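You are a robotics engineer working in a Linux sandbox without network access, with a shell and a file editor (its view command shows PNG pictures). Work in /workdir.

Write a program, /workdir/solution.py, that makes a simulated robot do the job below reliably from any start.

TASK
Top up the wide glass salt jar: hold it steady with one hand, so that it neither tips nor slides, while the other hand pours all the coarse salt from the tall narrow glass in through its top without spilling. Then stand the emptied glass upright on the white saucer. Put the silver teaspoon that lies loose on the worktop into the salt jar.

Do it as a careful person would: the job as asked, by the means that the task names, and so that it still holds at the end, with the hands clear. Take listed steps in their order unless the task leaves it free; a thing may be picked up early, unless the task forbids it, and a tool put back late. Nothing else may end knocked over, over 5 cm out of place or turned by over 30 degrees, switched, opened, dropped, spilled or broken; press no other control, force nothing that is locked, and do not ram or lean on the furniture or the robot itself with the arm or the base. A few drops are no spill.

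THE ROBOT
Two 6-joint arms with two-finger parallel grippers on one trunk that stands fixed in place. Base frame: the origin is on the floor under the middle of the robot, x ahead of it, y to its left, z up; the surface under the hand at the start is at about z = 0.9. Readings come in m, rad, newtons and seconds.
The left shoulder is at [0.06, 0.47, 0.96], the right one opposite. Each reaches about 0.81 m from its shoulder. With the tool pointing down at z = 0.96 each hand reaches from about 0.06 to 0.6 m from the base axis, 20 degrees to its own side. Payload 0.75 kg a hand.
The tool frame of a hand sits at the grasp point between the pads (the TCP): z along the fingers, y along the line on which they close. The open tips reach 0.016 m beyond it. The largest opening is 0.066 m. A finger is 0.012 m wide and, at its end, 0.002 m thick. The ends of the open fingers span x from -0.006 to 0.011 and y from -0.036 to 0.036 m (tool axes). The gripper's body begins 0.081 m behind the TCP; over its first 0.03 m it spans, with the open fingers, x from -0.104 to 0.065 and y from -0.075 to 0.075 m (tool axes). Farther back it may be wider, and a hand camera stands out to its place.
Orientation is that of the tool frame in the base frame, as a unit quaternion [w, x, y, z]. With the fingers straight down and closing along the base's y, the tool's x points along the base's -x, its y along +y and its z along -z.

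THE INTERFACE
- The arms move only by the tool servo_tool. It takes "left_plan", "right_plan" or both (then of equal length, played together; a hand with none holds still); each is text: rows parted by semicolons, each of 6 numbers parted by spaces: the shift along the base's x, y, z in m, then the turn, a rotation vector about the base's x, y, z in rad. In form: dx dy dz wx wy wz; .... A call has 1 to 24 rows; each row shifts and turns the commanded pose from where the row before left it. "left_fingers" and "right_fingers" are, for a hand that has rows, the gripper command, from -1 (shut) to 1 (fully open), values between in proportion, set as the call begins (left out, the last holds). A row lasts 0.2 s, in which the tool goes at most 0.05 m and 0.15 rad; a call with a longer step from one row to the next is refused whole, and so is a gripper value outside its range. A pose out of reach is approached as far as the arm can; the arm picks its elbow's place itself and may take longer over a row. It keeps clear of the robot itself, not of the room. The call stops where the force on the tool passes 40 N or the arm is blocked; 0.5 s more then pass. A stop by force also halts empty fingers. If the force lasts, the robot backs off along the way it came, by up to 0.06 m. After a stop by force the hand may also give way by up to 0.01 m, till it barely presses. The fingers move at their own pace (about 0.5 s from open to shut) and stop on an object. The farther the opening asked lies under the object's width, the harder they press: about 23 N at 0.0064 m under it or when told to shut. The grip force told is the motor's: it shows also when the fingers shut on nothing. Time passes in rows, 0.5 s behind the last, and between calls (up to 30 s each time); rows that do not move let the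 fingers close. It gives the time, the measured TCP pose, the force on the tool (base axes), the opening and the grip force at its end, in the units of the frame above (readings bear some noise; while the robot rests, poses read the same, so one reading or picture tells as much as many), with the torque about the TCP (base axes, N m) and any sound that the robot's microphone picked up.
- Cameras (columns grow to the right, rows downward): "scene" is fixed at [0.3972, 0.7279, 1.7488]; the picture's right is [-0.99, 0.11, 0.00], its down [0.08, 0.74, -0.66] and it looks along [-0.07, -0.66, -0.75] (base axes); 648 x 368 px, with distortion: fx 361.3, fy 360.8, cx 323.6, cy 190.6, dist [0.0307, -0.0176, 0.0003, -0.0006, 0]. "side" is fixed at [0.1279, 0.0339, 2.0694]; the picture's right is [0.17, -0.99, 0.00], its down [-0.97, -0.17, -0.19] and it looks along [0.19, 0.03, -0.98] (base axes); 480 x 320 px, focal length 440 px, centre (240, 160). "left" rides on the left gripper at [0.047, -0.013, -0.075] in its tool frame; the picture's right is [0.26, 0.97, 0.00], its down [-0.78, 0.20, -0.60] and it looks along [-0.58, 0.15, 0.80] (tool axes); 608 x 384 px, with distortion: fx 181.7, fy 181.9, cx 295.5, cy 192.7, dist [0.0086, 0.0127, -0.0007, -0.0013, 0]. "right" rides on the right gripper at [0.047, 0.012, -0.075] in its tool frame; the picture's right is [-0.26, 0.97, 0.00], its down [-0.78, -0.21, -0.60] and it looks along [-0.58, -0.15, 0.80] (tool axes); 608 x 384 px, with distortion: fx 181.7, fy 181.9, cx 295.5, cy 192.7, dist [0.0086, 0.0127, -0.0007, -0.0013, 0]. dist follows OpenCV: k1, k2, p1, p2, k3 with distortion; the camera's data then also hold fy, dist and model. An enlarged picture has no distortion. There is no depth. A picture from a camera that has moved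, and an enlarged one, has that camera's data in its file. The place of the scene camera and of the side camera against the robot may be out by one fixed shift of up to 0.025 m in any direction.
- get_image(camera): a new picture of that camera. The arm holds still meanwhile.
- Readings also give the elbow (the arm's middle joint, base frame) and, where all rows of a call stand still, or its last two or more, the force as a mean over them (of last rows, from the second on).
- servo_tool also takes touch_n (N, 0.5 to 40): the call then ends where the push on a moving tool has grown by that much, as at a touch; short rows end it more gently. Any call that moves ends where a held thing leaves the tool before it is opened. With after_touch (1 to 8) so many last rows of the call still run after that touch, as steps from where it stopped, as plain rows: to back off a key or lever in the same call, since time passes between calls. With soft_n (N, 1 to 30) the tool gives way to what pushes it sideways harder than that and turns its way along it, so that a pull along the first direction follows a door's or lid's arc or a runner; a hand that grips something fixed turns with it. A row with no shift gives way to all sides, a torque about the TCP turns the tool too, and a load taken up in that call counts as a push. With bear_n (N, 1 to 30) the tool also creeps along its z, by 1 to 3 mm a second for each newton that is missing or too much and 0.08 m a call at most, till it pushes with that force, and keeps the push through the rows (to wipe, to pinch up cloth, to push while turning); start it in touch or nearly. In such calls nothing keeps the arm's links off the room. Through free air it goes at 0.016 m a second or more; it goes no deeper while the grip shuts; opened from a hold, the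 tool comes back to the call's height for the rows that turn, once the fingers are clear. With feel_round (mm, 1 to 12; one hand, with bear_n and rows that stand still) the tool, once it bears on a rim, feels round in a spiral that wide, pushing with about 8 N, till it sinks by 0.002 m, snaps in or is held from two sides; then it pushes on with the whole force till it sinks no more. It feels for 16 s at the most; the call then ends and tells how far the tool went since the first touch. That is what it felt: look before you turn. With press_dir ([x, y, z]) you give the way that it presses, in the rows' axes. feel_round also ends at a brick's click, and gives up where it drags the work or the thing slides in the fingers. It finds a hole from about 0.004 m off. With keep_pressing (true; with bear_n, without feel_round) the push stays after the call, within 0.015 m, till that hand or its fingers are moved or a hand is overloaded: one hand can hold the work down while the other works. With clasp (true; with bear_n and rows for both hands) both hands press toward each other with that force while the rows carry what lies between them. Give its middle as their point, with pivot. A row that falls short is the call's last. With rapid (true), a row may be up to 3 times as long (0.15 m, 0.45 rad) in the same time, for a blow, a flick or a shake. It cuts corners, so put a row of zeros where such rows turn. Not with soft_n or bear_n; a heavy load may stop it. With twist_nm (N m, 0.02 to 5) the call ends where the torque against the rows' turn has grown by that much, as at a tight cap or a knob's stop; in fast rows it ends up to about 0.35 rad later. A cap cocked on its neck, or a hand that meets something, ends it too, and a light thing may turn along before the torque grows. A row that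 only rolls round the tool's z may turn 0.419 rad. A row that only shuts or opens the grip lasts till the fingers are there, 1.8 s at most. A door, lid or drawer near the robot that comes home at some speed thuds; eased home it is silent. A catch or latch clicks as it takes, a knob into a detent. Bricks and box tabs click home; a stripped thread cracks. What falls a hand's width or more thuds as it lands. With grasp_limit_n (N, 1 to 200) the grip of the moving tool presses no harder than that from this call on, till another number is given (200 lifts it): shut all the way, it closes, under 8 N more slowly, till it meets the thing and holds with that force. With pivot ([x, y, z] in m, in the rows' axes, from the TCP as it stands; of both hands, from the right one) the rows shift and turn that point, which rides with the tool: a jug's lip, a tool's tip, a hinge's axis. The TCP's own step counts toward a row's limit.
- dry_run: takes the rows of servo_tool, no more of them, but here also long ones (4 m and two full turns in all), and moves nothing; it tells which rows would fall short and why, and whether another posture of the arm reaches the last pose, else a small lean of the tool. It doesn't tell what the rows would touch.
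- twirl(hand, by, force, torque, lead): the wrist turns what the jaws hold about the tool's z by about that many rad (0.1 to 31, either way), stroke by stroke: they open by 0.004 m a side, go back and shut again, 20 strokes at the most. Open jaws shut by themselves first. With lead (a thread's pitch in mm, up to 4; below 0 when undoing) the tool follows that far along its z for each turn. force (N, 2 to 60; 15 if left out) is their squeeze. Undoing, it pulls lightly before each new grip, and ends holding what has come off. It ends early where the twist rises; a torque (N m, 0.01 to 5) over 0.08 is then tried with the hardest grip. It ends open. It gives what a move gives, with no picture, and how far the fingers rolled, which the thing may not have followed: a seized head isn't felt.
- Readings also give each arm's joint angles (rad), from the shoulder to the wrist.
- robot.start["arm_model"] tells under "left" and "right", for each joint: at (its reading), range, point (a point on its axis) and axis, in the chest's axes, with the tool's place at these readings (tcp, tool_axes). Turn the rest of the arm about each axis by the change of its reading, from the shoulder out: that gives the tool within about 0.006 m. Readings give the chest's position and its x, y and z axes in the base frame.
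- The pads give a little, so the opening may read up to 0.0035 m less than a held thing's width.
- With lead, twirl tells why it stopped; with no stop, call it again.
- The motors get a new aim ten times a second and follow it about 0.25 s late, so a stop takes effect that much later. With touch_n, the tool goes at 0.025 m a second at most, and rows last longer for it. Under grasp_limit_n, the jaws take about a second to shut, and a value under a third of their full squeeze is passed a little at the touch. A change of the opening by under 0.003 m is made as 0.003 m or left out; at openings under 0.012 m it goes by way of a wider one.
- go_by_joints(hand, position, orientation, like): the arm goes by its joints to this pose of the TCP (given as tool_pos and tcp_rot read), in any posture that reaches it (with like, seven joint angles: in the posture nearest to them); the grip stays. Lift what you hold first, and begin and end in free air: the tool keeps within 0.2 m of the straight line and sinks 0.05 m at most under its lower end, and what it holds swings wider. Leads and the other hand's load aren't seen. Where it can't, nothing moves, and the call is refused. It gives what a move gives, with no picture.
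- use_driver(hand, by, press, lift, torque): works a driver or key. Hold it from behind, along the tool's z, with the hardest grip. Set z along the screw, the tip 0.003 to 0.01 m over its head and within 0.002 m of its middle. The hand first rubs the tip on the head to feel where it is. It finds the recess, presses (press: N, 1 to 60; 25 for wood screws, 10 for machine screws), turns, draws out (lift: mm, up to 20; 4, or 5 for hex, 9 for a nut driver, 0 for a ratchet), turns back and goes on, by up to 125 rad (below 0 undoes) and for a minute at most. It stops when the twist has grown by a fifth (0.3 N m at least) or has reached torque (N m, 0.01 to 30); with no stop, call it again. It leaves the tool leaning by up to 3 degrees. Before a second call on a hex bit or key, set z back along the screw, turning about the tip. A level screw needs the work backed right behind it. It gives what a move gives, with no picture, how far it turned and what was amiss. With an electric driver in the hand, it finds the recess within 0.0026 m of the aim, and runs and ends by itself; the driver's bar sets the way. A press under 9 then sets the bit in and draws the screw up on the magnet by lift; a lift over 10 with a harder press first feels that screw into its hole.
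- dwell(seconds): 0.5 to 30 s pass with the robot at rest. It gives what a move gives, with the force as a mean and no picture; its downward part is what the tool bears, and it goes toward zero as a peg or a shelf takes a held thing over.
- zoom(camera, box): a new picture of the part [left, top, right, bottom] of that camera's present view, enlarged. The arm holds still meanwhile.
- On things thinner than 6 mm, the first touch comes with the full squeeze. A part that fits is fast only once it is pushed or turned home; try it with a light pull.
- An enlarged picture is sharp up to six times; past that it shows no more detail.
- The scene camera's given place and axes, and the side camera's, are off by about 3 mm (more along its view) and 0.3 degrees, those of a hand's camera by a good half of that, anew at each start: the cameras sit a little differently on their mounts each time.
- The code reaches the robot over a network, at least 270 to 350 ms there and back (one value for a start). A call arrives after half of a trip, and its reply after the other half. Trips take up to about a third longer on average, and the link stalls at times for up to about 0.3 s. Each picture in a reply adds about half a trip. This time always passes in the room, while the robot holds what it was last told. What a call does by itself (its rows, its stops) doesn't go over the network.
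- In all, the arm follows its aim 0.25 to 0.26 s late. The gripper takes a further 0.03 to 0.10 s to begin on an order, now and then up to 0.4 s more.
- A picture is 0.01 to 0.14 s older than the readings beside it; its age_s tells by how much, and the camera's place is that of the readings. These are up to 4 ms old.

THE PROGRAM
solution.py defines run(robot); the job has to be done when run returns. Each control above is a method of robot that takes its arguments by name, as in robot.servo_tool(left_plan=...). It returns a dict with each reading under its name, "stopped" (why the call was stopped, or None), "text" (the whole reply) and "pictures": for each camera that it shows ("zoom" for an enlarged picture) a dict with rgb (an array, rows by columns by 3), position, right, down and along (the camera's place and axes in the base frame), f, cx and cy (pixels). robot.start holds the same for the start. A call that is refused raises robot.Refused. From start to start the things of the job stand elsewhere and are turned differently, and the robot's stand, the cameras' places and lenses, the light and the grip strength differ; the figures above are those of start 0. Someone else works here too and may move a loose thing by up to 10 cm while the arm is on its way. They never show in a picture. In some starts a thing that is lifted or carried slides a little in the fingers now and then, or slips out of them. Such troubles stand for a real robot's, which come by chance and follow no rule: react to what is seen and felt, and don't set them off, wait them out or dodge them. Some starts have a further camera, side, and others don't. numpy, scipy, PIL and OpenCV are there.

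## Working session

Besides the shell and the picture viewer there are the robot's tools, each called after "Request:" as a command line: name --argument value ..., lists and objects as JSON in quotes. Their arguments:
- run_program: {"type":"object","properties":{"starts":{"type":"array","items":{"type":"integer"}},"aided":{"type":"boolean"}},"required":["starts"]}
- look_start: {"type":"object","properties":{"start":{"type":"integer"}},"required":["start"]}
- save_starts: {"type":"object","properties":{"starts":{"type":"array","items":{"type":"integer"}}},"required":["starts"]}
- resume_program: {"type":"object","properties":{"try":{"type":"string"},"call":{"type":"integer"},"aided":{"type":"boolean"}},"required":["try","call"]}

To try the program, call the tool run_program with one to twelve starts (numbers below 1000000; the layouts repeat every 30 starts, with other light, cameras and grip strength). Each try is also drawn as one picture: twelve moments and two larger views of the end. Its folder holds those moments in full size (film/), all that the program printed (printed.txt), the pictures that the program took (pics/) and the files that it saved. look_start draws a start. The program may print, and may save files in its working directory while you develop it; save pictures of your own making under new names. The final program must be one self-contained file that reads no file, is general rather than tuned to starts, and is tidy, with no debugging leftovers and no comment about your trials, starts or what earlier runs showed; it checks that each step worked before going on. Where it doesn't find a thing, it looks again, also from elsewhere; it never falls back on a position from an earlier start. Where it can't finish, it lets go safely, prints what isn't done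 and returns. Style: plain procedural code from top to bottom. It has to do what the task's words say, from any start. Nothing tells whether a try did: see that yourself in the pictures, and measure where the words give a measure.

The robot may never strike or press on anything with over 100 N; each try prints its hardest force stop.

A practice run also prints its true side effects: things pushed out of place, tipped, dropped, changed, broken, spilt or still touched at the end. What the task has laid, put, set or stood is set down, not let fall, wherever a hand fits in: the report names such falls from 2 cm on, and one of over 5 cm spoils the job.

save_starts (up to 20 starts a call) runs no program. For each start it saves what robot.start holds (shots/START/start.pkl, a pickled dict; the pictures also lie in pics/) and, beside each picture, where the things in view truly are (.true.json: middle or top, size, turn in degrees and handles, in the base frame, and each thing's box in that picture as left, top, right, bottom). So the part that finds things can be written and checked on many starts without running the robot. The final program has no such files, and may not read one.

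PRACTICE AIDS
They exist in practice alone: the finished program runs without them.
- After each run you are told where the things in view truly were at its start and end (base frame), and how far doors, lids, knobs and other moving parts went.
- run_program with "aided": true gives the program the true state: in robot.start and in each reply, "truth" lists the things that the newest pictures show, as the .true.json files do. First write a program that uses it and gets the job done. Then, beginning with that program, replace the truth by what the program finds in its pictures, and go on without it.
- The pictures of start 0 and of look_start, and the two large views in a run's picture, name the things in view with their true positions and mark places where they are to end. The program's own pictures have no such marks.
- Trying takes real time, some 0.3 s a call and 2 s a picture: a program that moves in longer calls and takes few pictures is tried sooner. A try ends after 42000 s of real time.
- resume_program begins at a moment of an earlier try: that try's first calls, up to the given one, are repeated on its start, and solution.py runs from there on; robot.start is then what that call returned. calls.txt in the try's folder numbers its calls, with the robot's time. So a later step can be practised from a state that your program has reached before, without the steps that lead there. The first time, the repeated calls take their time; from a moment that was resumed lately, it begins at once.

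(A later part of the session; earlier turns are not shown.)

```bash
cd /workdir && ls && wc -l parts/*.py dev/*.py && cat build.sh && cat parts/10_head.py parts/20_kin.py parts/30_cam.py
```

```text
build.sh
dev
dump.py
montage.py
parts
pics
runs
shots
solution.py
start0
v
    16 parts/10_head.py
    75 parts/20_kin.py
    74 parts/30_cam.py
   119 parts/40_cal.py
   142 parts/50_room.py
   148 parts/55_move.py
   137 parts/60_plan.py
    57 parts/65_spoon.py
    84 parts/70_see.py
   112 parts/75_survey.py
   189 parts/80_job.py
    61 parts/85_spoonjob.py
    10 dev/d1.py
    23 dev/d2.py
    69 dev/design.py
    18 dev/exp2.py
    17 dev/exp3.py
    32 dev/exp_common.py
    19 dev/fake.py
    35 dev/kin.py
    12 dev/layouts.py
     7 dev/marks.py
     3 dev/mo.py
    10 dev/mont.py
    14 dev/montage.py
    45 dev/off.py
     3 dev/ov.py
    21 dev/p1.py
    12 dev/p2.py
    11 dev/p3.py
    66 dev/reg.py
     4 dev/show.py
    18 dev/t1.py
    34 dev/t2.py
    11 dev/t3.py
    27 dev/t4.py
    18 dev/t5.py
    37 dev/t6.py
    12 dev/t7.py
    15 dev/t8.py
    13 dev/t9.py
    46 dev/wrap.py
   100 dev/x1.py
  1976 total
#!/bin/bash
cd /workdir
if [ "$1" = final ]; then cat parts/*.py > solution.py; else cat parts/*.py dev/wrap.py > solution.py; fi
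python3 -c "import solution" && wc -l solution.py; rm -rf __pycache__
"""Top up the salt jar, stand the emptied glass on the saucer, put the teaspoon into the jar.

Lengths are in metres and angles in radians, in the robot's base frame.  A pose is a pair
(position, axes).  The dict `world` holds all that the program has found out so far.
"""
import cv2
import numpy as np
from scipy import ndimage
from scipy.spatial import cKDTree
from scipy.spatial.transform import Rotation

TOP = 0.9                                   # height of the worktop
HANDS = ("left", "right")
UP = np.array([0.0, 0.0, 1.0])
DEG = np.pi / 180


# ---------------------------------------------------------------- arm geometry

def about(axis, angle):
    """Rotation matrices about the coordinate axis 0, 1 or 2."""
    angle = np.asarray(angle, float)
    i, j = (axis + 1) % 3, (axis + 2) % 3
    turn = np.zeros(angle.shape + (3, 3))
    turn[..., axis, axis] = 1
    turn[..., i, i] = turn[..., j, j] = np.cos(angle)
    turn[..., j, i] = np.sin(angle)
    turn[..., i, j] = -np.sin(angle)
    return turn


def from_rotvec(vector):
    return Rotation.from_rotvec(vector).as_matrix()


def to_rotvec(turn):
    return Rotation.from_matrix(turn).as_rotvec()


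def heading_vector(angle):
    return np.stack([np.cos(angle), np.sin(angle), np.zeros_like(angle)], -1)


def tool_axes(heading, pitch, roll=0.0):
    """Axes of a tool that points along `heading`, `pitch` below the level."""
    return about(2, heading) @ about(1, np.pi / 2 + pitch) @ about(2, roll)


def read_arm(start, hand):
    """Link lengths, joint senses and ranges of one arm, from the robot's own model."""
    model = start["arm_model"][hand]
    used = [i for i, (low, high) in enumerate(model["range"]) if high > low]
    point = np.array(model["point"])[used] + start["chest position"]
    tcp = np.array(model["tcp"]) + start["chest position"]
    upper, fore = point[2] - point[1], point[4] - point[2]
    sense = np.ones(6)
    sense[[0, 3, 5]] = np.sign(model["axis"][0][2])
    return {"used": used, "sense": sense, "shoulder": point[1],
            "upper": np.linalg.norm(upper), "fore": np.linalg.norm(fore),
            "hand": np.linalg.norm(tcp - point[4]),
            "bend": np.arctan2(upper[0], upper[2]) - model["at"][1],
            "range": np.sort(np.array(model["range"])[used] * sense[:, None], axis=1)}


def forward(arm, joints):
    """Elbow, wrist, TCP and tool axes at these joint angles."""
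    waist, shoulder, elbow, fore_roll, wrist_bend, roll = np.moveaxis(joints, -1, 0)
    base = about(2, waist)
    elbow_at = arm["shoulder"] + arm["upper"] * (base @ about(1, shoulder + arm["bend"]))[..., 2]
    forearm = base @ about(1, shoulder + elbow)
    wrist_at = elbow_at + arm["fore"] * forearm[..., 2]
    axes = forearm @ about(2, fore_roll) @ about(1, wrist_bend) @ about(2, roll)
    return elbow_at, wrist_at, wrist_at + arm["hand"] * axes[..., 2], axes


def inverse(arm, position, axes):
    """Joint angles (elbow up) for these poses; NaN where one is out of reach."""
    wrist = position - arm["hand"] * axes[..., 2] - arm["shoulder"]
    upper, fore = arm["upper"], arm["fore"]
    span = np.linalg.norm(wrist, axis=-1)
    span = np.where((span < upper + fore) & (span > 0.05), span, np.nan)
    waist = np.arctan2(wrist[..., 1], wrist[..., 0])
    lean = np.arccos(wrist[..., 2] / span)
    shoulder = lean - np.arccos((upper**2 + span**2 - fore**2) / (2 * upper * span)) - arm["bend"]
    forearm = lean + np.arccos((fore**2 + span**2 - upper**2) / (2 * fore * span))
    rest = np.swapaxes(about(2, waist) @ about(1, forearm), -1, -2) @ axes
    return np.stack([waist, shoulder, forearm - shoulder,
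                     np.arctan2(rest[..., 1, 2], rest[..., 0, 2]),
                     np.arccos(np.clip(rest[..., 2, 2], -1, 1)),
                     np.arctan2(rest[..., 2, 1], -rest[..., 2, 0])], -1)


# ---------------------------------------------------------------- cameras

# The calibration is one vector: for each arm its joints' offsets, for each camera the error
# of its mount (shift, turn), and the shift that the fixed cameras have in common.
OFFSETS = {"left": slice(0, 6), "right": slice(6, 12)}
MOUNTS = {"left": slice(12, 18), "right": slice(18, 24), "scene": slice(24, 30), "side": slice(30, 36)}
COMMON_SHIFT = slice(36, 39)
CALIBRATION_SPREAD = np.r_[np.tile([0.01, 0.01, 0.01, 0.035, 0.035, 0.045], 2),
                           np.tile([0.002] * 3 + [0.003] * 3, 2),
                           np.tile([0.004] * 3 + [0.006] * 3, 2), [0.012] * 3]


def make_shot(world, camera, picture):
    """A picture with its camera's data and the robot's posture at that time."""
    left, _, right = np.linalg.svd(np.array([picture[k] for k in ("right", "down", "along")]).T)
    rgb = np.asarray(picture["rgb"])
    return {"camera": camera, "rgb": rgb, "light": np.log(rgb.mean(-1, dtype=np.float32) + 12),
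            "place": np.array(picture["position"], float), "axes": left @ right,
            "focal": np.array([picture["f"], picture.get("fy", picture["f"])]),
            "centre": np.array([picture["cx"], picture["cy"]]) - 0.5,
            "dist": np.array(picture.get("dist", np.zeros(5)), float),
            "joints": dict(world["joints"]), "opening": dict(world["opening"])}


def camera_pose(world, shot, calibration=None):
    """Where the camera of a shot truly was."""
    calibration = world["calibration"] if calibration is None else calibration
    camera = shot["camera"]
    shift, turn = np.split(calibration[MOUNTS[camera]], 2)
    if camera not in HANDS:
        return shot["place"] + shift + calibration[COMMON_SHIFT], from_rotvec(turn) @ shot["axes"]
    joints = shot["joints"][camera]
    _, _, tcp, axes = forward(world["arm"][camera], np.array([joints, joints + calibration[OFFSETS[camera]]]))
    return (tcp[1] + axes[1] @ (axes[0].T @ (shot["place"] - tcp[0]) + shift),
            axes[1] @ from_rotvec(turn) @ axes[0].T @ shot["axes"])


def to_pixels(shot, pose, points):
    """Pixels of points; far outside the picture for those behind or beside the camera."""
    local = (points - pose[0]) @ pose[1]
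    ahead = np.hypot(local[..., 0], local[..., 1]) < 2.3 * local[..., 2]
    depth = np.where(ahead, local[..., 2], 1.0)
    x, y = local[..., 0] / depth, local[..., 1] / depth
    if shot["dist"].any():
        k1, k2, p1, p2, k3 = shot["dist"]
        r2 = x * x + y * y
        scale = 1 + r2 * (k1 + r2 * (k2 + r2 * k3))
        x, y = (x * scale + 2 * p1 * x * y + p2 * (r2 + 2 * x * x),
                y * scale + 2 * p2 * x * y + p1 * (r2 + 2 * y * y))
    pixels = np.stack([x, y], -1) * shot["focal"] + shot["centre"]
    return np.where(ahead[..., None], pixels, -1e4).astype(np.float32)


def pixel_rays(shot, pixels):
    """Unit rays through pixels, in the camera's axes."""
    flat = cv2.undistortPoints(((pixels - shot["centre"]) / shot["focal"]).reshape(-1, 1, 2), np.eye(3), shot["dist"])
    rays = np.concatenate([flat.reshape(pixels.shape), np.ones(pixels.shape[:-1] + (1,))], -1)
    return rays / np.linalg.norm(rays, axis=-1, keepdims=True)


def sample(image, pixels):
    """The image's values at these pixels; 0 outside it."""
    flat = pixels.reshape(-1, 2)
    rows = np.pad(flat, ((0, -len(flat) % 1024), (0, 0))).reshape(-1, 1024, 2)
    values = cv2.remap(image, rows, None, cv2.INTER_LINEAR)
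    return values.reshape((-1,) + image.shape[2:])[:len(flat)].reshape(pixels.shape[:-1] + image.shape[2:])


def on_level(pose, rays, height=TOP):
    """Where rays, given in the camera's axes, meet a level plane."""
    along = rays @ pose[1].T
    return pose[0] + along * ((height - pose[0][2]) / along[..., 2:])
```

```bash
cd /workdir && cat parts/40_cal.py parts/50_room.py
```

```text
# ---------------------------------------------------------------- calibration by the worktop's speckle

CELL = 0.00125                              # one cell of a plan view of the worktop
PLAN = np.stack(np.meshgrid(np.arange(0.14, 0.82, CELL), np.arange(-0.62, 0.68, CELL), [TOP],
                            indexing="ij"), -1)[:, :, 0].astype(np.float32)
PATCH = 18                                  # half the side of a matched patch, in cells


def blur_within(image, mask, sigma):
    weight = mask.astype(np.float32)
    return cv2.GaussianBlur(image * weight, (0, 0), sigma) / (cv2.GaussianBlur(weight, (0, 0), sigma) + 1e-4)


def plan_view(world, shot):
    """The bare worktop's speckle in a shot, seen from above, and how coarsely each cell is seen."""
    pose = camera_pose(world, shot)
    pixels = to_pixels(shot, pose, PLAN)
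    rays = PLAN - pose[0].astype(np.float32)
    coarse = (rays @ pose[1][:, 2]) * np.linalg.norm(rays, axis=-1) / (shot["focal"][0] * (pose[0][2] - TOP))
    seen = (sample(open_view(world, shot), pixels) > 0.99) & (coarse < 0.006)
    if not seen.any():
        return np.zeros(seen.shape, np.float32), np.full(seen.shape, np.inf)
    light = sample(shot["light"], pixels)
    middle = seen & (np.abs(PLAN[..., 0] - 0.47) < 0.2) & (np.abs(PLAN[..., 1]) < 0.45)
    level = np.percentile(light[middle if middle.any() else seen], 40)
    smooth = blur_within(light, seen, 1.0)
    speckle = smooth - blur_within(light, seen, 6.0)
    foreign = seen & ((smooth > level + 0.85) | (smooth < level - 0.7) | (np.abs(speckle) > 0.55))
    bare = seen & (cv2.dilate(foreign.astype(np.uint8), np.ones((7, 7), np.uint8)) == 0)
    speckle = np.clip(smooth - blur_within(light, bare, 6.0), -0.2, 0.3) * bare
    return speckle, np.where(bare, coarse, np.inf)


def worktop_map(world, camera):
    """The plan views of a fixed camera's survey shots, joined."""
    speckle, finest = np.zeros(PLAN.shape[:2], np.float32), np.full(PLAN.shape[:2], np.inf)
    for shot in world["survey"][camera]:
        view, coarse = plan_view(world, shot)
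        better = coarse < finest
        speckle[better], finest[better] = view[better], coarse[better]
    pose = camera_pose(world, shot)
    return {"shot": shot, "pose": pose, "speckle": speckle, "bare": np.isfinite(finest)}


def match_patches(view, bare, chart, reach):
    """Worktop points of a plan view, and where the same speckle lies in a map."""
    cover = cv2.blur((bare & chart["bare"]).astype(np.float32), (2 * PATCH + 1,) * 2)
    wide = PATCH + reach
    usable = np.zeros(bare.shape, bool)
    usable[wide:-wide, wide:-wide] = cover[wide:-wide, wide:-wide] > 0.85
    step = max(10, int(np.sqrt(usable.sum() / 120)))
    here, there = [], []
    for i, j in np.argwhere(usable[::step, ::step]) * step:
        fit = cv2.matchTemplate(chart["speckle"][i - wide:i + wide + 1, j - wide:j + wide + 1],
                                view[i - PATCH:i + PATCH + 1, j - PATCH:j + PATCH + 1], cv2.TM_CCOEFF_NORMED)
        _, best, _, (b, a) = cv2.minMaxLoc(fit)
        if best < 0.5 or min(a, b) == 0 or max(a, b) == 2 * reach:
            continue
        sides = np.array([fit[[a - 1, a + 1], b], fit[a, [b - 1, b + 1]]])
        bend = 2 * best - sides.sum(1)
        if bend.min() > 0.02:
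            peak = np.array([a, b]) - reach + (sides[:, 1] - sides[:, 0]) / (2 * bend)
            here.append(PLAN[i, j])
            there.append(PLAN[i, j] + np.r_[CELL * peak, 0])
    here, there = np.array(here).reshape(-1, 3), np.array(there).reshape(-1, 3)
    apart = np.linalg.norm(here[:, None] - here, axis=-1)
    differ = np.linalg.norm((there - here)[:, None] - (there - here), axis=-1)
    agreed = ((apart < 0.1) & (differ < 0.002 + 0.1 * apart)).sum(1) > np.maximum(3, 0.5 * (apart < 0.1).sum(1))
    return here[agreed], there[agreed]


def link_to_maps(world, shot, reach):
    """Tie a shot to the fixed cameras by the speckle that both show; return the number of ties."""
    view, coarse = plan_view(world, shot)
    pose = camera_pose(world, shot)
    shot["ties"] = []
    for camera, chart in world["maps"].items():
        if camera != shot["camera"]:
            here, there = match_patches(view, np.isfinite(coarse), chart, reach)
            if len(here) >= 6:
                shot["ties"].append(((here - pose[0]) @ pose[1], chart["shot"],
                                     (there - chart["pose"][0]) @ chart["pose"][1]))
    return sum(len(tie[0]) for tie in shot["ties"])


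def tie_gaps(world, shot, calibration=None):
    """How far apart the two rays of each of a shot's ties meet the worktop."""
    pose = camera_pose(world, shot, calibration)
    return np.concatenate([np.zeros((0, 2))] + [
        (on_level(pose, rays) - on_level(camera_pose(world, other, calibration), other_rays))[:, :2]
        for rays, other, other_rays in shot["ties"]])


def fit_calibration(world):
    """The calibration under which all ties close best (reweighted Gauss-Newton steps)."""
    count = len(CALIBRATION_SPREAD)
    for tolerance in (0.02, 0.006, 0.002, 0.001):
        now = world["calibration"]
        normal, slope = np.eye(count), now / CALIBRATION_SPREAD
        for shot in world["tied"]:
            gaps = tie_gaps(world, shot)
            weight = 20 / (len(gaps) + 20) / (1 + (gaps**2).sum(1) / tolerance**2) / 0.001**2
            change = np.array([(tie_gaps(world, shot, now + 0.01 * step) - gaps).ravel() / 0.01
                               for step in np.diag(CALIBRATION_SPREAD)])
            normal += (change * np.repeat(weight, 2)) @ change.T
            slope += (change * np.repeat(weight, 2)) @ gaps.ravel()
        world["calibration"] = now - np.linalg.solve(normal, slope) * CALIBRATION_SPREAD


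def calibrate(world, shots, reaches):
    """Add shots to the calibration, matching them anew with ever smaller search ranges."""
    world["tied"] += shots
    for reach in reaches:
        world["maps"] = {camera: worktop_map(world, camera) for camera in world["survey"]}
        for shot in shots:
            link_to_maps(world, shot, reach)
        fit_calibration(world)



# ---------------------------------------------------------------- room for the arms

JAR_RADIUS, JAR_HEIGHT, JAR_WALL = 0.063, 0.119, 0.005
GLASS_RADIUS, GLASS_FOOT, GLASS_HEIGHT = 0.031, 0.026, 0.125
SAUCER_RADIUS, SAUCER_HEIGHT, SAUCER_WELL = 0.062, 0.014, 0.0065
SPOON_LENGTH = 0.135
OPEN = 0.066
CLUTTER_HEIGHT = 0.15                       # assumed at most for whatever else stands on the worktop
HEADROOM = 0.5                              # under the wall cupboards
VOXEL = 0.01
SPACE = np.stack(np.meshgrid(np.arange(0.14, 0.82, VOXEL), np.arange(-0.62, 0.68, VOXEL),
                             TOP + np.arange(0.01, 0.3, VOXEL), indexing="ij"), -1)

# Standing things as tubes: inner radius, outer radius, height.
TUBES = {"jar": (JAR_RADIUS - JAR_WALL, JAR_RADIUS, JAR_HEIGHT), "glass": (0, GLASS_RADIUS, GLASS_HEIGHT),
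         "saucer": (0, SAUCER_RADIUS, SAUCER_HEIGHT)}

# Bodies as balls (x, y, z, radius) in the tool's frame; a finger's y counts from its pad.
FINGER = np.array([[0.002, 0.003, 0.011, 0.005], [-0.005, 0.005, 0, 0.006], [0.007, 0.005, 0, 0.006],
                   [-0.010, 0.008, -0.015, 0.008], [0.009, 0.008, -0.015, 0.008],
                   [-0.014, 0.011, -0.030, 0.011], [0.009, 0.011, -0.030, 0.011],
                   [-0.019, 0.014, -0.048, 0.014], [0.011, 0.014, -0.048, 0.014], [-0.005, 0.012, -0.068, 0.02]])
PALM = np.array([[-0.005, y, -0.088, 0.022] for y in np.linspace(-0.06, 0.06, 5)]
                + [[0.048, 0, -0.084, 0.021], [0.025, 0, -0.1, 0.02], [-0.01, 0, -0.116, 0.035],
                   [-0.055, 0, -0.12, 0.025], [-0.086, 0, -0.114, 0.032],
                   [0, 0, -0.155, 0.035], [0, 0, -0.2, 0.04]])
NO_LOAD = np.zeros((0, 4))


def carry_points(pose, points):
    """Points given in the frame of each pose, in the frame that the poses are given in."""
    return pose[0][..., None, :] + points @ np.swapaxes(pose[1], -1, -2)


def arm_balls(arm, joints, opening, load=NO_LOAD):
    """Centres and radii of the balls that make up an arm: first the fingers, then its load."""
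    elbow, wrist, tcp, axes = forward(arm, joints)
    finger = FINGER + [0, opening / 2, 0, 0]
    rigid = np.vstack([finger, finger * [1, -1, 1, 1], load, PALM])
    links = [start[..., None, :] + np.linspace(0, 0.8, 5)[:, None] * (end - start)[..., None, :]
             for start, end in ((elbow, wrist), (elbow, arm["shoulder"]))]
    return (np.concatenate([carry_points((tcp, axes), rigid[:, :3])] + links, -2).astype(np.float32),
            np.r_[rigid[:, 3], [0.045] * 10].astype(np.float32))


def open_view(world, shot):
    """Mask of the pixels of a shot that no arm hides."""
    rows, columns = shot["light"].shape
    grid = np.stack(np.meshgrid(np.arange(0, columns, 4), np.arange(0, rows, 4)), -1).astype(np.float32) + 1.5
    rays = pixel_rays(shot, grid)
    place, axes = camera_pose(world, shot)
    hidden = np.zeros(grid.shape[:2], bool)
    for hand in HANDS:
        joints = shot["joints"][hand] + world["calibration"][OFFSETS[hand]]
        centres, radii = arm_balls(world["arm"][hand], joints, shot["opening"][hand])
        if hand == shot["camera"]:
            centres, radii = centres[:2 * len(FINGER)], radii[:2 * len(FINGER)] + 0.001
        else:
            radii = radii + 0.012
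        local = (centres - place) @ axes
        hidden |= (rays @ local.T > np.sqrt(np.maximum((local**2).sum(1) - radii**2, 0))).any(-1)
    mask = cv2.resize((~hidden).astype(np.float32), (columns, rows), interpolation=cv2.INTER_LINEAR)
    return np.pad(mask[2:-2, 2:-2], 2)


def clutter_distances(occupied):
    occupied = occupied & (SPACE[..., 2] < TOP + CLUTTER_HEIGHT) & (SPACE[..., 0] > 0.28)
    return (ndimage.distance_transform_edt(~occupied) * VOXEL).astype(np.float32)


def map_clutter(world, shots):
    """Whatever else stands about: the space through which no shot sees bare worktop or a thing of the job."""
    occupied = np.ones(SPACE.shape[:3], bool)
    for shot in shots:
        eye = camera_pose(world, shot)[0]
        known = (np.isfinite(plan_view(world, shot)[1]) | (PLAN[..., 0] < 0.3)).astype(np.uint8)
        for name, (thing, _) in world["things"].items():
            _, radius, top = TUBES.get(name, (0, SPOON_LENGTH / 2, 0))
            for height in np.linspace(0, top, 8):
                spread = (eye[2] - TOP) / (eye[2] - TOP - height)
                centre = (eye + spread * (thing - eye) - PLAN[0, 0])[1::-1] / CELL
                cv2.circle(known, np.rint(centre).astype(int), int((spread * radius + 0.015) / CELL), 1, -1)
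        known = cv2.morphologyEx(known, cv2.MORPH_CLOSE, np.ones((11, 11), np.uint8))
        landing = eye + (SPACE - eye) * (eye[2] - TOP) / np.maximum(eye[2] - SPACE[..., 2:], 1e-3)
        occupied &= sample(known, ((landing - PLAN[0, 0])[..., 1::-1] / CELL).astype(np.float32)) == 0
    world["clutter"] = clutter_distances(occupied)


def ball_gaps(centres, others, other_radii):
    """Distance from each centre to the nearest of some other balls."""
    gaps = np.full(centres.shape[:-1], np.inf, np.float32)
    for radius in np.unique(other_radii):
        nearest = cKDTree(others[..., other_radii == radius, :].reshape(-1, 3))
        gaps = np.minimum(gaps, nearest.query(centres, distance_upper_bound=0.15)[0] - radius)
    return gaps


def clearance(world, hand, joints, opening, load=NO_LOAD, touching=(), other=None):
    """Least gap between an arm and the room.  Fingers and load may come near what is named in `touching`.

    The other arm counts where it is now, unless `other` gives its balls.
    """
    centres, radii = arm_balls(world["arm"][hand], joints, opening, load)
    x, y, height = centres[..., 0], centres[..., 1], centres[..., 2] - TOP
    voxels = np.clip(np.rint((centres - SPACE[0, 0, 0]) / VOXEL), 0, np.array(SPACE.shape[:3]) - 1).astype(int)
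    gaps = {"worktop": height,
            "cupboards": np.maximum(HEADROOM - height, 0.5 - x),
            "clutter": world["clutter"][voxels[..., 0], voxels[..., 1], voxels[..., 2]]}
    for name, (inner, outer, top) in TUBES.items():
        if name in world["things"]:
            foot = world["things"][name][0]
            apart = np.hypot(x - foot[0], y - foot[1])
            gaps[name] = np.hypot(np.maximum(np.maximum(apart - outer, inner - apart), 0),
                                  np.maximum(centres[..., 2] - foot[2] - top, 0))
    if other is None:
        twin = HANDS[1 - HANDS.index(hand)]
        other = arm_balls(world["arm"][twin], true_joints(world, twin), world["opening"][twin], world["load"][twin])
    gaps["arm"] = ball_gaps(centres, *other) - 0.008
    for name in touching:
        if name in gaps:
            gaps[name][..., :2 * len(FINGER) + len(load)] = 1
    return (np.min(list(gaps.values()), 0) - radii).min(-1)


def strain(world, hand, joints):
    """Cost of postures: below 1 while well away from joint limits, full stretch and a straight wrist."""
    arm = world["arm"][hand]
    spare = np.minimum(joints - arm["range"][:, 0], arm["range"][:, 1] - joints).min(-1)
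    return (np.exp((0.18 - spare) / 0.04) + np.exp((0.38 - joints[..., 2] + arm["bend"]) / 0.07)
            + np.exp((0.3 - joints[..., 4]) / 0.06))


def effort(world, hand, joints, opening, margin=0.008, **details):
    """Cost of postures from strain and from gaps narrower than `margin`; large where out of reach."""
    cost = np.full(joints.shape[:-1], 1e4)
    fair = strain(world, hand, joints) < 1e3
    if fair.any():
        tight = (margin - clearance(world, hand, joints[fair], opening, **details)) / (0.5 * margin)
        cost[fair] = strain(world, hand, joints[fair]) + np.where(tight < 3, np.exp(np.minimum(tight, 3)), 7 * tight)
    return cost
```

```bash
cd /workdir && cat parts/55_move.py parts/60_plan.py parts/65_spoon.py
```

```text
# ---------------------------------------------------------------- moving

FRICTION = np.array([0.003, 0.014, 0.011, 0.003, 0.005, 0.003])    # how far each joint trails its aim
SAG = np.array([0, -0.007, -0.007, 0, 0, 0])                       # and how far its weight pulls it off


def take_readings(world, reply):
    for hand in HANDS:
        arm = world["arm"][hand]
        world["joints"][hand] = np.array(reply[hand + "_joint angles"])[arm["used"]] * arm["sense"]
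        world["opening"][hand] = reply[hand + "_opening"]


def true_joints(world, hand):
    return world["joints"][hand] + world["calibration"][OFFSETS[hand]]


def tool_pose(world, hand):
    return forward(world["arm"][hand], true_joints(world, hand))[2:]


def steps_between(arm, joints):
    """Shift and turn of the tool from each posture to the next."""
    _, _, tcp, axes = forward(arm, joints)
    return np.hstack([np.diff(tcp, axis=0), to_rotvec(axes[1:] @ np.swapaxes(axes[:-1], -1, -2))])


def rows_needed(steps):
    return np.maximum(np.linalg.norm(steps[:, :3], axis=1) / 0.045, np.linalg.norm(steps[:, 3:], axis=1) / 0.14)


def play_rows(robot, world, hand, rows, **options):
    """Send rows to the servo, in as many calls as it takes; False if one was cut short."""
    for part in np.array_split(rows, -(-len(rows) // 24)):
        plan = "; ".join(" ".join(f"{value:.6f}" for value in row) for row in part)
        reply = robot.servo_tool(**{hand + "_plan": plan}, **options)
        take_readings(world, reply)
        if reply["stopped"] or "out of reach" in reply["text"]:
            world["aim"][hand] = world["joints"][hand]
            return False
    return True


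def follow(robot, world, hand, path, pace=0.7):
    """Move through a list of true postures, leading each joint by its friction; False if stopped."""
    arm = world["arm"][hand]
    path = np.vstack([world["joints"][hand], path - world["calibration"][OFFSETS[hand]]])
    length = np.maximum(rows_needed(steps_between(arm, path)), np.abs(np.diff(path, axis=0)).max(1) / 0.2)
    along = np.r_[0, np.cumsum(length + 1e-6)]
    count = int(np.ceil(along[-1] / pace)) + 2
    speeds = np.minimum(np.minimum(np.arange(count), np.arange(count)[::-1]) + 1, 3)
    marks = np.r_[0, np.cumsum(speeds)] * along[-1] / speeds.sum()
    path = np.array([np.interp(marks, along, joint) for joint in path.T]).T
    aims, lead, sag = [world["aim"][hand]], world["aim"][hand] - path[0], world["sag"][hand]
    for before, after in zip(path, path[1:]):
        lead = np.clip(lead + 6 * (after - before), np.minimum(lead, sag - FRICTION), np.maximum(lead, sag + FRICTION))
        aims.append(after + lead)
    steps = steps_between(arm, np.array(aims))
    parts = np.maximum(np.ceil(rows_needed(steps)), 1).astype(int)
    world["aim"][hand] = aims[-1]
    if not play_rows(robot, world, hand, np.repeat(steps / parts[:, None], parts, axis=0)):
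        return False
    led = np.abs(lead - sag) > 0.99 * FRICTION
    learnt = aims[-1] - world["joints"][hand] - FRICTION * np.sign(lead - sag)
    world["sag"][hand] = np.where(led, np.clip(learnt, SAG - 0.025, SAG + 0.025), sag)
    return True


def settle(robot, world, hand, pose, within=0.0015):
    """Take out what is left between the tool and a pose close by."""
    for _ in range(4):
        if np.linalg.norm(tool_pose(world, hand)[0] - pose[0]) < within:
            break
        if not follow(robot, world, hand, inverse(world["arm"][hand], *pose)):
            return False
    return True


def straight_path(world, hand, start, goal, count=12):
    """Postures along the straight line between two poses."""
    share = np.linspace(0, 1, count + 1)[1:, None]
    return inverse(world["arm"][hand], start[0] + share * (goal[0] - start[0]),
                   from_rotvec(share * to_rotvec(goal[1] @ start[1].T)) @ start[1])


def go_straight(robot, world, hand, pose, pace=0.35, within=0.0015):
    """Move the tool in a straight line; False if that is out of reach or the arm was stopped."""
    path = straight_path(world, hand, tool_pose(world, hand), pose)
    return bool(np.isfinite(path).all() and follow(robot, world, hand, path, pace)
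                and settle(robot, world, hand, pose, within))


def raised(pose, height):
    return pose[0] + height * UP, pose[1]


def nudge_aim(robot, world, hand, height):
    arm = world["arm"][hand]
    aim = inverse(arm, *raised(forward(arm, world["aim"][hand])[2:], height))
    if np.isfinite(aim).all():
        world["aim"][hand] = aim
        return play_rows(robot, world, hand, np.array([[0, 0, height, 0, 0, 0]]))


def sink_to_touch(robot, world, hand, depth, step=0.002):
    """Sink in small steps till the hand no longer follows, then ease the push; False if nothing was met."""
    start, least = tool_pose(world, hand)[0][2], 0
    for sunk in np.arange(step, depth + 2 * step, step):
        if not nudge_aim(robot, world, hand, -step):
            return False
        lag = sunk - (start - tool_pose(world, hand)[0][2])
        least = min(least, lag)
        if lag - least > 0.0025:
            return nudge_aim(robot, world, hand, lag - least)
    return False


def set_fingers(robot, world, hand, opening, force=200):
    options = {hand + "_fingers": float(np.clip(2 * opening / OPEN - 1, -1, 1)), "grasp_limit_n": force}
    play_rows(robot, world, hand, np.zeros((1, 6)), **options)
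    return world["opening"][hand]


def find_route(world, hand, start, goal, postures, spread, **details):
    """A smooth and clear path between two settings, which `postures` turns into joint angles; or None."""
    share = np.linspace(0, 1, 26)[:, None]
    blend = np.hstack([(1 - share)**3, 3 * share * (1 - share)**2, 3 * share**2 * (1 - share), share**3])
    best = np.array([start, (2 * start + goal) / 3, (start + 2 * goal) / 3, goal])
    random = np.random.default_rng(0)
    for scale in (1, 1, 0.6, 0.3, 0.15):
        curves = best + (scale * spread * random.normal(size=(60, 4, len(start))) * np.linspace(0, 1, 60)[:, None, None]
                         * np.array([0, 1, 1, 0])[:, None])
        paths = postures(blend @ curves)
        cost = effort(world, hand, paths, world["opening"][hand], 0.02, load=world["load"][hand], **details)
        steps = np.nan_to_num(np.linalg.norm(np.diff(paths, axis=1) * [1, 1, 1, 0.4, 0.4, 0.3], axis=-1), nan=1)
        total = (steps * (1 + cost[:, 1:] + cost[:, :-1])).sum(1) + 1e3 * (steps > 0.3).sum(1)
        best, path, worst = curves[total.argmin()], paths[total.argmin()], cost[total.argmin()]
    if total.min() < 1e3 and worst.max() < max(6, 1.2 * worst[[0, -1]].max()):
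        return path


def travel(robot, world, hand, joints):
    """Take a hand to a posture by any clear way; False if there is none or the arm was stopped."""
    path = find_route(world, hand, true_joints(world, hand), joints, lambda settings: settings,
                      np.array([0.3, 0.5, 0.5, 0.3, 0.5, 0.2]))
    return path is not None and follow(robot, world, hand, path)


# ---------------------------------------------------------------- planning the pour

SIDE_GRASPS = ((12 * DEG, 0.067), (18 * DEG, 0.057), (24 * DEG, 0.051))     # the tool's pitch and height
GRASP_DEPTH = 0.004                         # TCP beyond the glass's axis
STAND_OFF = 0.08                            # a hand pauses this far before what it takes
HEADINGS = np.arange(-90, 150, 7.5) * DEG
NOBODY = (np.full((1, 3), 9.0), np.zeros(1))

# The pour: tilt of the glass, its lip's distance before the jar's axis and height over the jar's rim.
POUR = np.array([[1, 0.095, 0.032], [20, 0.078, 0.047], [40, 0.05, 0.056], [55, 0.033, 0.053], [70, 0.027, 0.042],
                 [85, 0.025, 0.03], [100, 0.024, 0.02], [115, 0.022, 0.016], [130, 0.02, 0.016]]) * [DEG, 1, 1]


def side_grip(pitch, height):
    """Pose of the glass's foot in the frame of a tool that has taken it from the side."""
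    axes = tool_axes(0.0, pitch)
    return -height * axes[2] - [0, 0, GRASP_DEPTH], axes.T


def glass_balls(grip):
    rings = [np.c_[(radius - size) * heading_vector(np.arange(count) * 2 * np.pi / count) + height * UP, [size] * count]
             for radius, height, size, count in ((GLASS_FOOT, 0.006, 0.008, 6), (0.028, 0.035, 0.028, 1),
                                                 (0.029, 0.07, 0.029, 1), (0.03, 0.096, 0.03, 1),
                                                 (GLASS_RADIUS, 0.119, 0.008, 8))]
    balls = np.vstack(rings)
    return np.c_[carry_points(grip, balls[:, :3]), balls[:, 3]]


def tool_for(grip, place, axes):
    """The tool pose that brings a gripped thing to this pose."""
    tool = axes @ grip[1].T
    return place - tool @ grip[0], tool


def backed_off(pose, distance):
    distance = np.asarray(distance)[..., None]
    position = pose[0] - distance * pose[1][..., 2]
    return position, np.broadcast_to(pose[1], position.shape + (3,))


def pour_poses(jar, heading, side, dip, short, stages=POUR):
    """Poses of the glass as it rolls to one side about an axis that dips below `heading`.

    With `short` the lip keeps to the hand's side of the jar, which saves reach.
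    """
    tilt, back, rise = stages.T[:, :, None]
    roll = side * np.arccos((np.cos(tilt[:, 0]) - np.sin(dip)**2) / np.cos(dip)**2)
    axes = about(2, heading) @ about(1, dip) @ about(0, roll) @ about(1, -dip)
    mouth = axes[..., 2]
    toward = mouth * [1, 1, 0] / np.sin(tilt)
    inward = toward + short[..., None] * heading_vector(heading)
    lip = jar - back * inward / np.linalg.norm(inward, axis=-1, keepdims=True) + (JAR_HEIGHT + rise) * UP
    return lip - GLASS_RADIUS * (np.cos(tilt) * toward - np.sin(tilt) * UP) - GLASS_HEIGHT * mouth, axes


def posture_distance(one, other):
    return np.nan_to_num((((one - other) * [1, 1, 1, 0.6, 0.5, 0.3])**2).sum(-1), nan=1e4)


def without(world, name):
    return {**world, "things": {key: thing for key, thing in world["things"].items() if key != name}}


def side_approaches(world, grip, foot):
    """Cost and posture, for each of HEADINGS, of the open right hand round a glass that stands at `foot`."""
    pose = tool_for(grip, foot, about(2, HEADINGS))
    joints = inverse(world["arm"]["right"], *backed_off(pose, np.linspace(0, STAND_OFF, 4)[:, None]))
    cost = effort(without(world, "glass"), "right", joints, OPEN, other=NOBODY).max(0)
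    return cost + 3 * posture_distance(joints[0], joints[-1]), joints[0]


def pour_options(world, grip, other=NOBODY):
    """Ways to pour with this grip, with their cost, the later way to the saucer included."""
    ways = np.stack(np.meshgrid(HEADINGS, [-1, 1], np.array([-20, -10, 0, 12]) * DEG, [0, 1]), -1).reshape(-1, 4)
    poses = pour_poses(world["things"]["jar"][0], *ways.T[:, :, None])
    joints = inverse(world["arm"]["right"], *tool_for(grip, *poses))
    cost = effort(without(world, "glass"), "right", joints, 2 * GLASS_FOOT, load=glass_balls(grip), other=other).max(1)
    cost += posture_distance(joints[:, 1:], joints[:, :-1]).sum(1) + 0.7 * ways[:, 3]
    standing, at_saucer = side_approaches(world, grip, world["things"]["saucer"][0] + SAUCER_WELL * UP)
    cost += (standing + 0.2 * posture_distance(joints[:, :1], at_saucer)).min(1)
    return ways, joints, cost


def off_rim(pose, share=1):
    """The pose from which the hand comes down on the jar's rim, or a share of the way to it."""
    return pose[0] + share * 0.027 * (UP - pose[1][..., 2]), pose[1]


def rim_holds(world):
    """Left-hand poses that pinch the jar's rim: azimuth on the rim, pose, and the way in as postures."""
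    azimuth, sense, pitch, roll = np.stack(np.meshgrid(
        np.arange(24) * 15 * DEG, [-1, 1], np.array([35, 45, 60, 75, 90]) * DEG, [0, np.pi])).reshape(4, -1)
    heading = azimuth + sense * np.pi / 2
    position = (world["things"]["jar"][0] + (JAR_HEIGHT - 0.004) * UP + (JAR_RADIUS - JAR_WALL) * heading_vector(azimuth)
                + 0.008 * np.cos(pitch)[:, None] * heading_vector(heading))
    axes = tool_axes(heading, pitch, roll)
    joints = inverse(world["arm"]["left"], *off_rim((position, axes), np.array([0, 0.5, 1])[:, None, None]))
    cost = effort(world, "left", joints, 0.03, touching=["jar"], other=NOBODY).max(0) + np.cos(pitch)**2
    good = cost < 10
    return position[good], axes[good], joints[:, good], cost[good]


def choose_pour(world, options):
    """Of several ways to pour, the best one that leaves room for a hand on the rim."""
    position, axes, joints, hold_cost = rim_holds(world)
    centres, radii = arm_balls(world["arm"]["left"], joints[0], 0.01)
    best = None
    for option in sorted(options, key=lambda option: option["cost"])[:60]:
        if option["cost"] > 30 or not len(position):
            break
        swept = arm_balls(world["arm"]["right"], option["postures"], OPEN, glass_balls(option["grip"]))
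        gap = (ball_gaps(centres, *swept) - radii).min(-1)
        cost = option["cost"] + hold_cost + np.exp((0.02 - gap) / 0.008)
        if cost.min() < (best["cost"] if best else 30):
            best = {**option, "cost": cost.min(), "hold": (position[cost.argmin()], axes[cost.argmin()])}
    return best


def plan_hold(world):
    """The best pour with the glass as it is gripped, together with a hold of the jar; or None."""
    grip, now = world["grip"], true_joints(world, "right")
    return choose_pour(world, [{"cost": cost + 0.3 * posture_distance(joints[0], now), "grip": grip, "postures": joints}
                               for _, joints, cost in zip(*pour_options(world, grip))])


def plan_grasp(world):
    """The best grasp of the glass that also allows a pour and a hold of the jar; or None."""
    options = []
    for pitch, height in SIDE_GRASPS:
        grip = side_grip(pitch, height)
        taking, at_glass = side_approaches(world, grip, world["things"]["glass"][0])
        for _, joints, cost in zip(*pour_options(world, grip)):
            total = cost + taking + 0.3 * posture_distance(joints[0], at_glass)
            options.append({"cost": total.min(), "grip": grip, "heading": HEADINGS[total.argmin()], "postures": joints})
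    return choose_pour(world, options)


# ---------------------------------------------------------------- planning the spoon's way

SPOON_GRASP = -0.042                        # along the spoon, from its middle toward the bowl
SPOON_OPENING = 0.03
SPOON = np.array([[x, 0, 0.005, 0.006] for x in np.linspace(-0.062, 0.02, 9)]
                 + [[0.036, 0, 0.005, 0.011], [0.047, 0, 0.005, 0.014], [0.057, 0, 0.005, 0.011]])


def spoon_grip(pitch, lean, roll):
    """Pose of the spoon in the frame of a tool that pinches its handle with the tips on the worktop."""
    axes = about(0, lean) @ tool_axes(0.0, pitch, roll)
    tips = np.array([[x, y, 0.016] for x in (-0.006, 0.011) for y in (-0.007, 0.007)]) @ axes.T
    position = np.array([SPOON_GRASP, 0, 0.003]) - tips.mean(0)
    position[2] = -tips[:, 2].min()
    return -position @ axes, axes.T


def spoon_balls(grip):
    return np.c_[carry_points(grip, SPOON[:, :3]), SPOON[:, 3]]


def spoon_in_jar(jar, floor, heading, slope, twist):
    """Poses of the spoon with its bowl's tip on a level inside the jar, close to the wall."""
    axes = about(2, heading) @ about(1, slope) @ about(0, twist)
    tip = jar + 0.04 * heading_vector(heading) + floor * UP
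    return tip - axes @ [SPOON_LENGTH / 2, 0, 0.004], axes


def best_way_in(world, grip, floor):
    """Cost and tool pose of the best way to lay the gripped spoon into the jar."""
    heading, slope, twist = np.stack(np.meshgrid(np.arange(24) * 15 * DEG, np.array([35, 45, 55, 65]) * DEG,
                                                 np.array([-40, -20, 0, 20, 40]) * DEG)).reshape(3, -1)
    position, axes = tool_for(grip, *spoon_in_jar(world["things"]["jar"][0], floor, heading, slope, twist))
    rises = np.linspace(0, JAR_HEIGHT + 0.02 - floor, 5)[:, None, None]
    joints = inverse(world["arm"]["left"], position + rises * UP, axes)
    cost = effort(world, "left", joints, 0.02, load=spoon_balls(grip), touching=["worktop"]).max(0)
    cost += 4 * (slope - 35 * DEG) + twist**2
    return cost.min(), (position[cost.argmin()], axes[cost.argmin()])


def plan_spoon(world, floor):
    """The best grip on the spoon with which it can also be laid into the jar; or None."""
    options = []
    for pitch in np.array([50, 60, 75, 90, 105, 120]) * DEG:
        for lean in np.array([0, -12, 12, -24, 24]) * DEG:
            for roll in (0, np.pi):
                grip = spoon_grip(pitch, lean, roll)
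                position, axes = tool_for(grip, *world["things"]["spoon"])
                joints = inverse(world["arm"]["left"], position + np.array([[0], [0.03], [0.06]]) * UP, axes)
                cost = effort(world, "left", joints, SPOON_OPENING, touching=["worktop"]).max()
                options.append((cost + 25 * lean**2 + np.cos(pitch)**2, grip))
    options = sorted((option for option in options if option[0] < 15), key=lambda option: option[0])[:16]
    totals = [cost + best_way_in(world, grip, floor)[0] for cost, grip in options]
    if totals and min(totals) < 30:
        return options[int(np.argmin(totals))][1]
```

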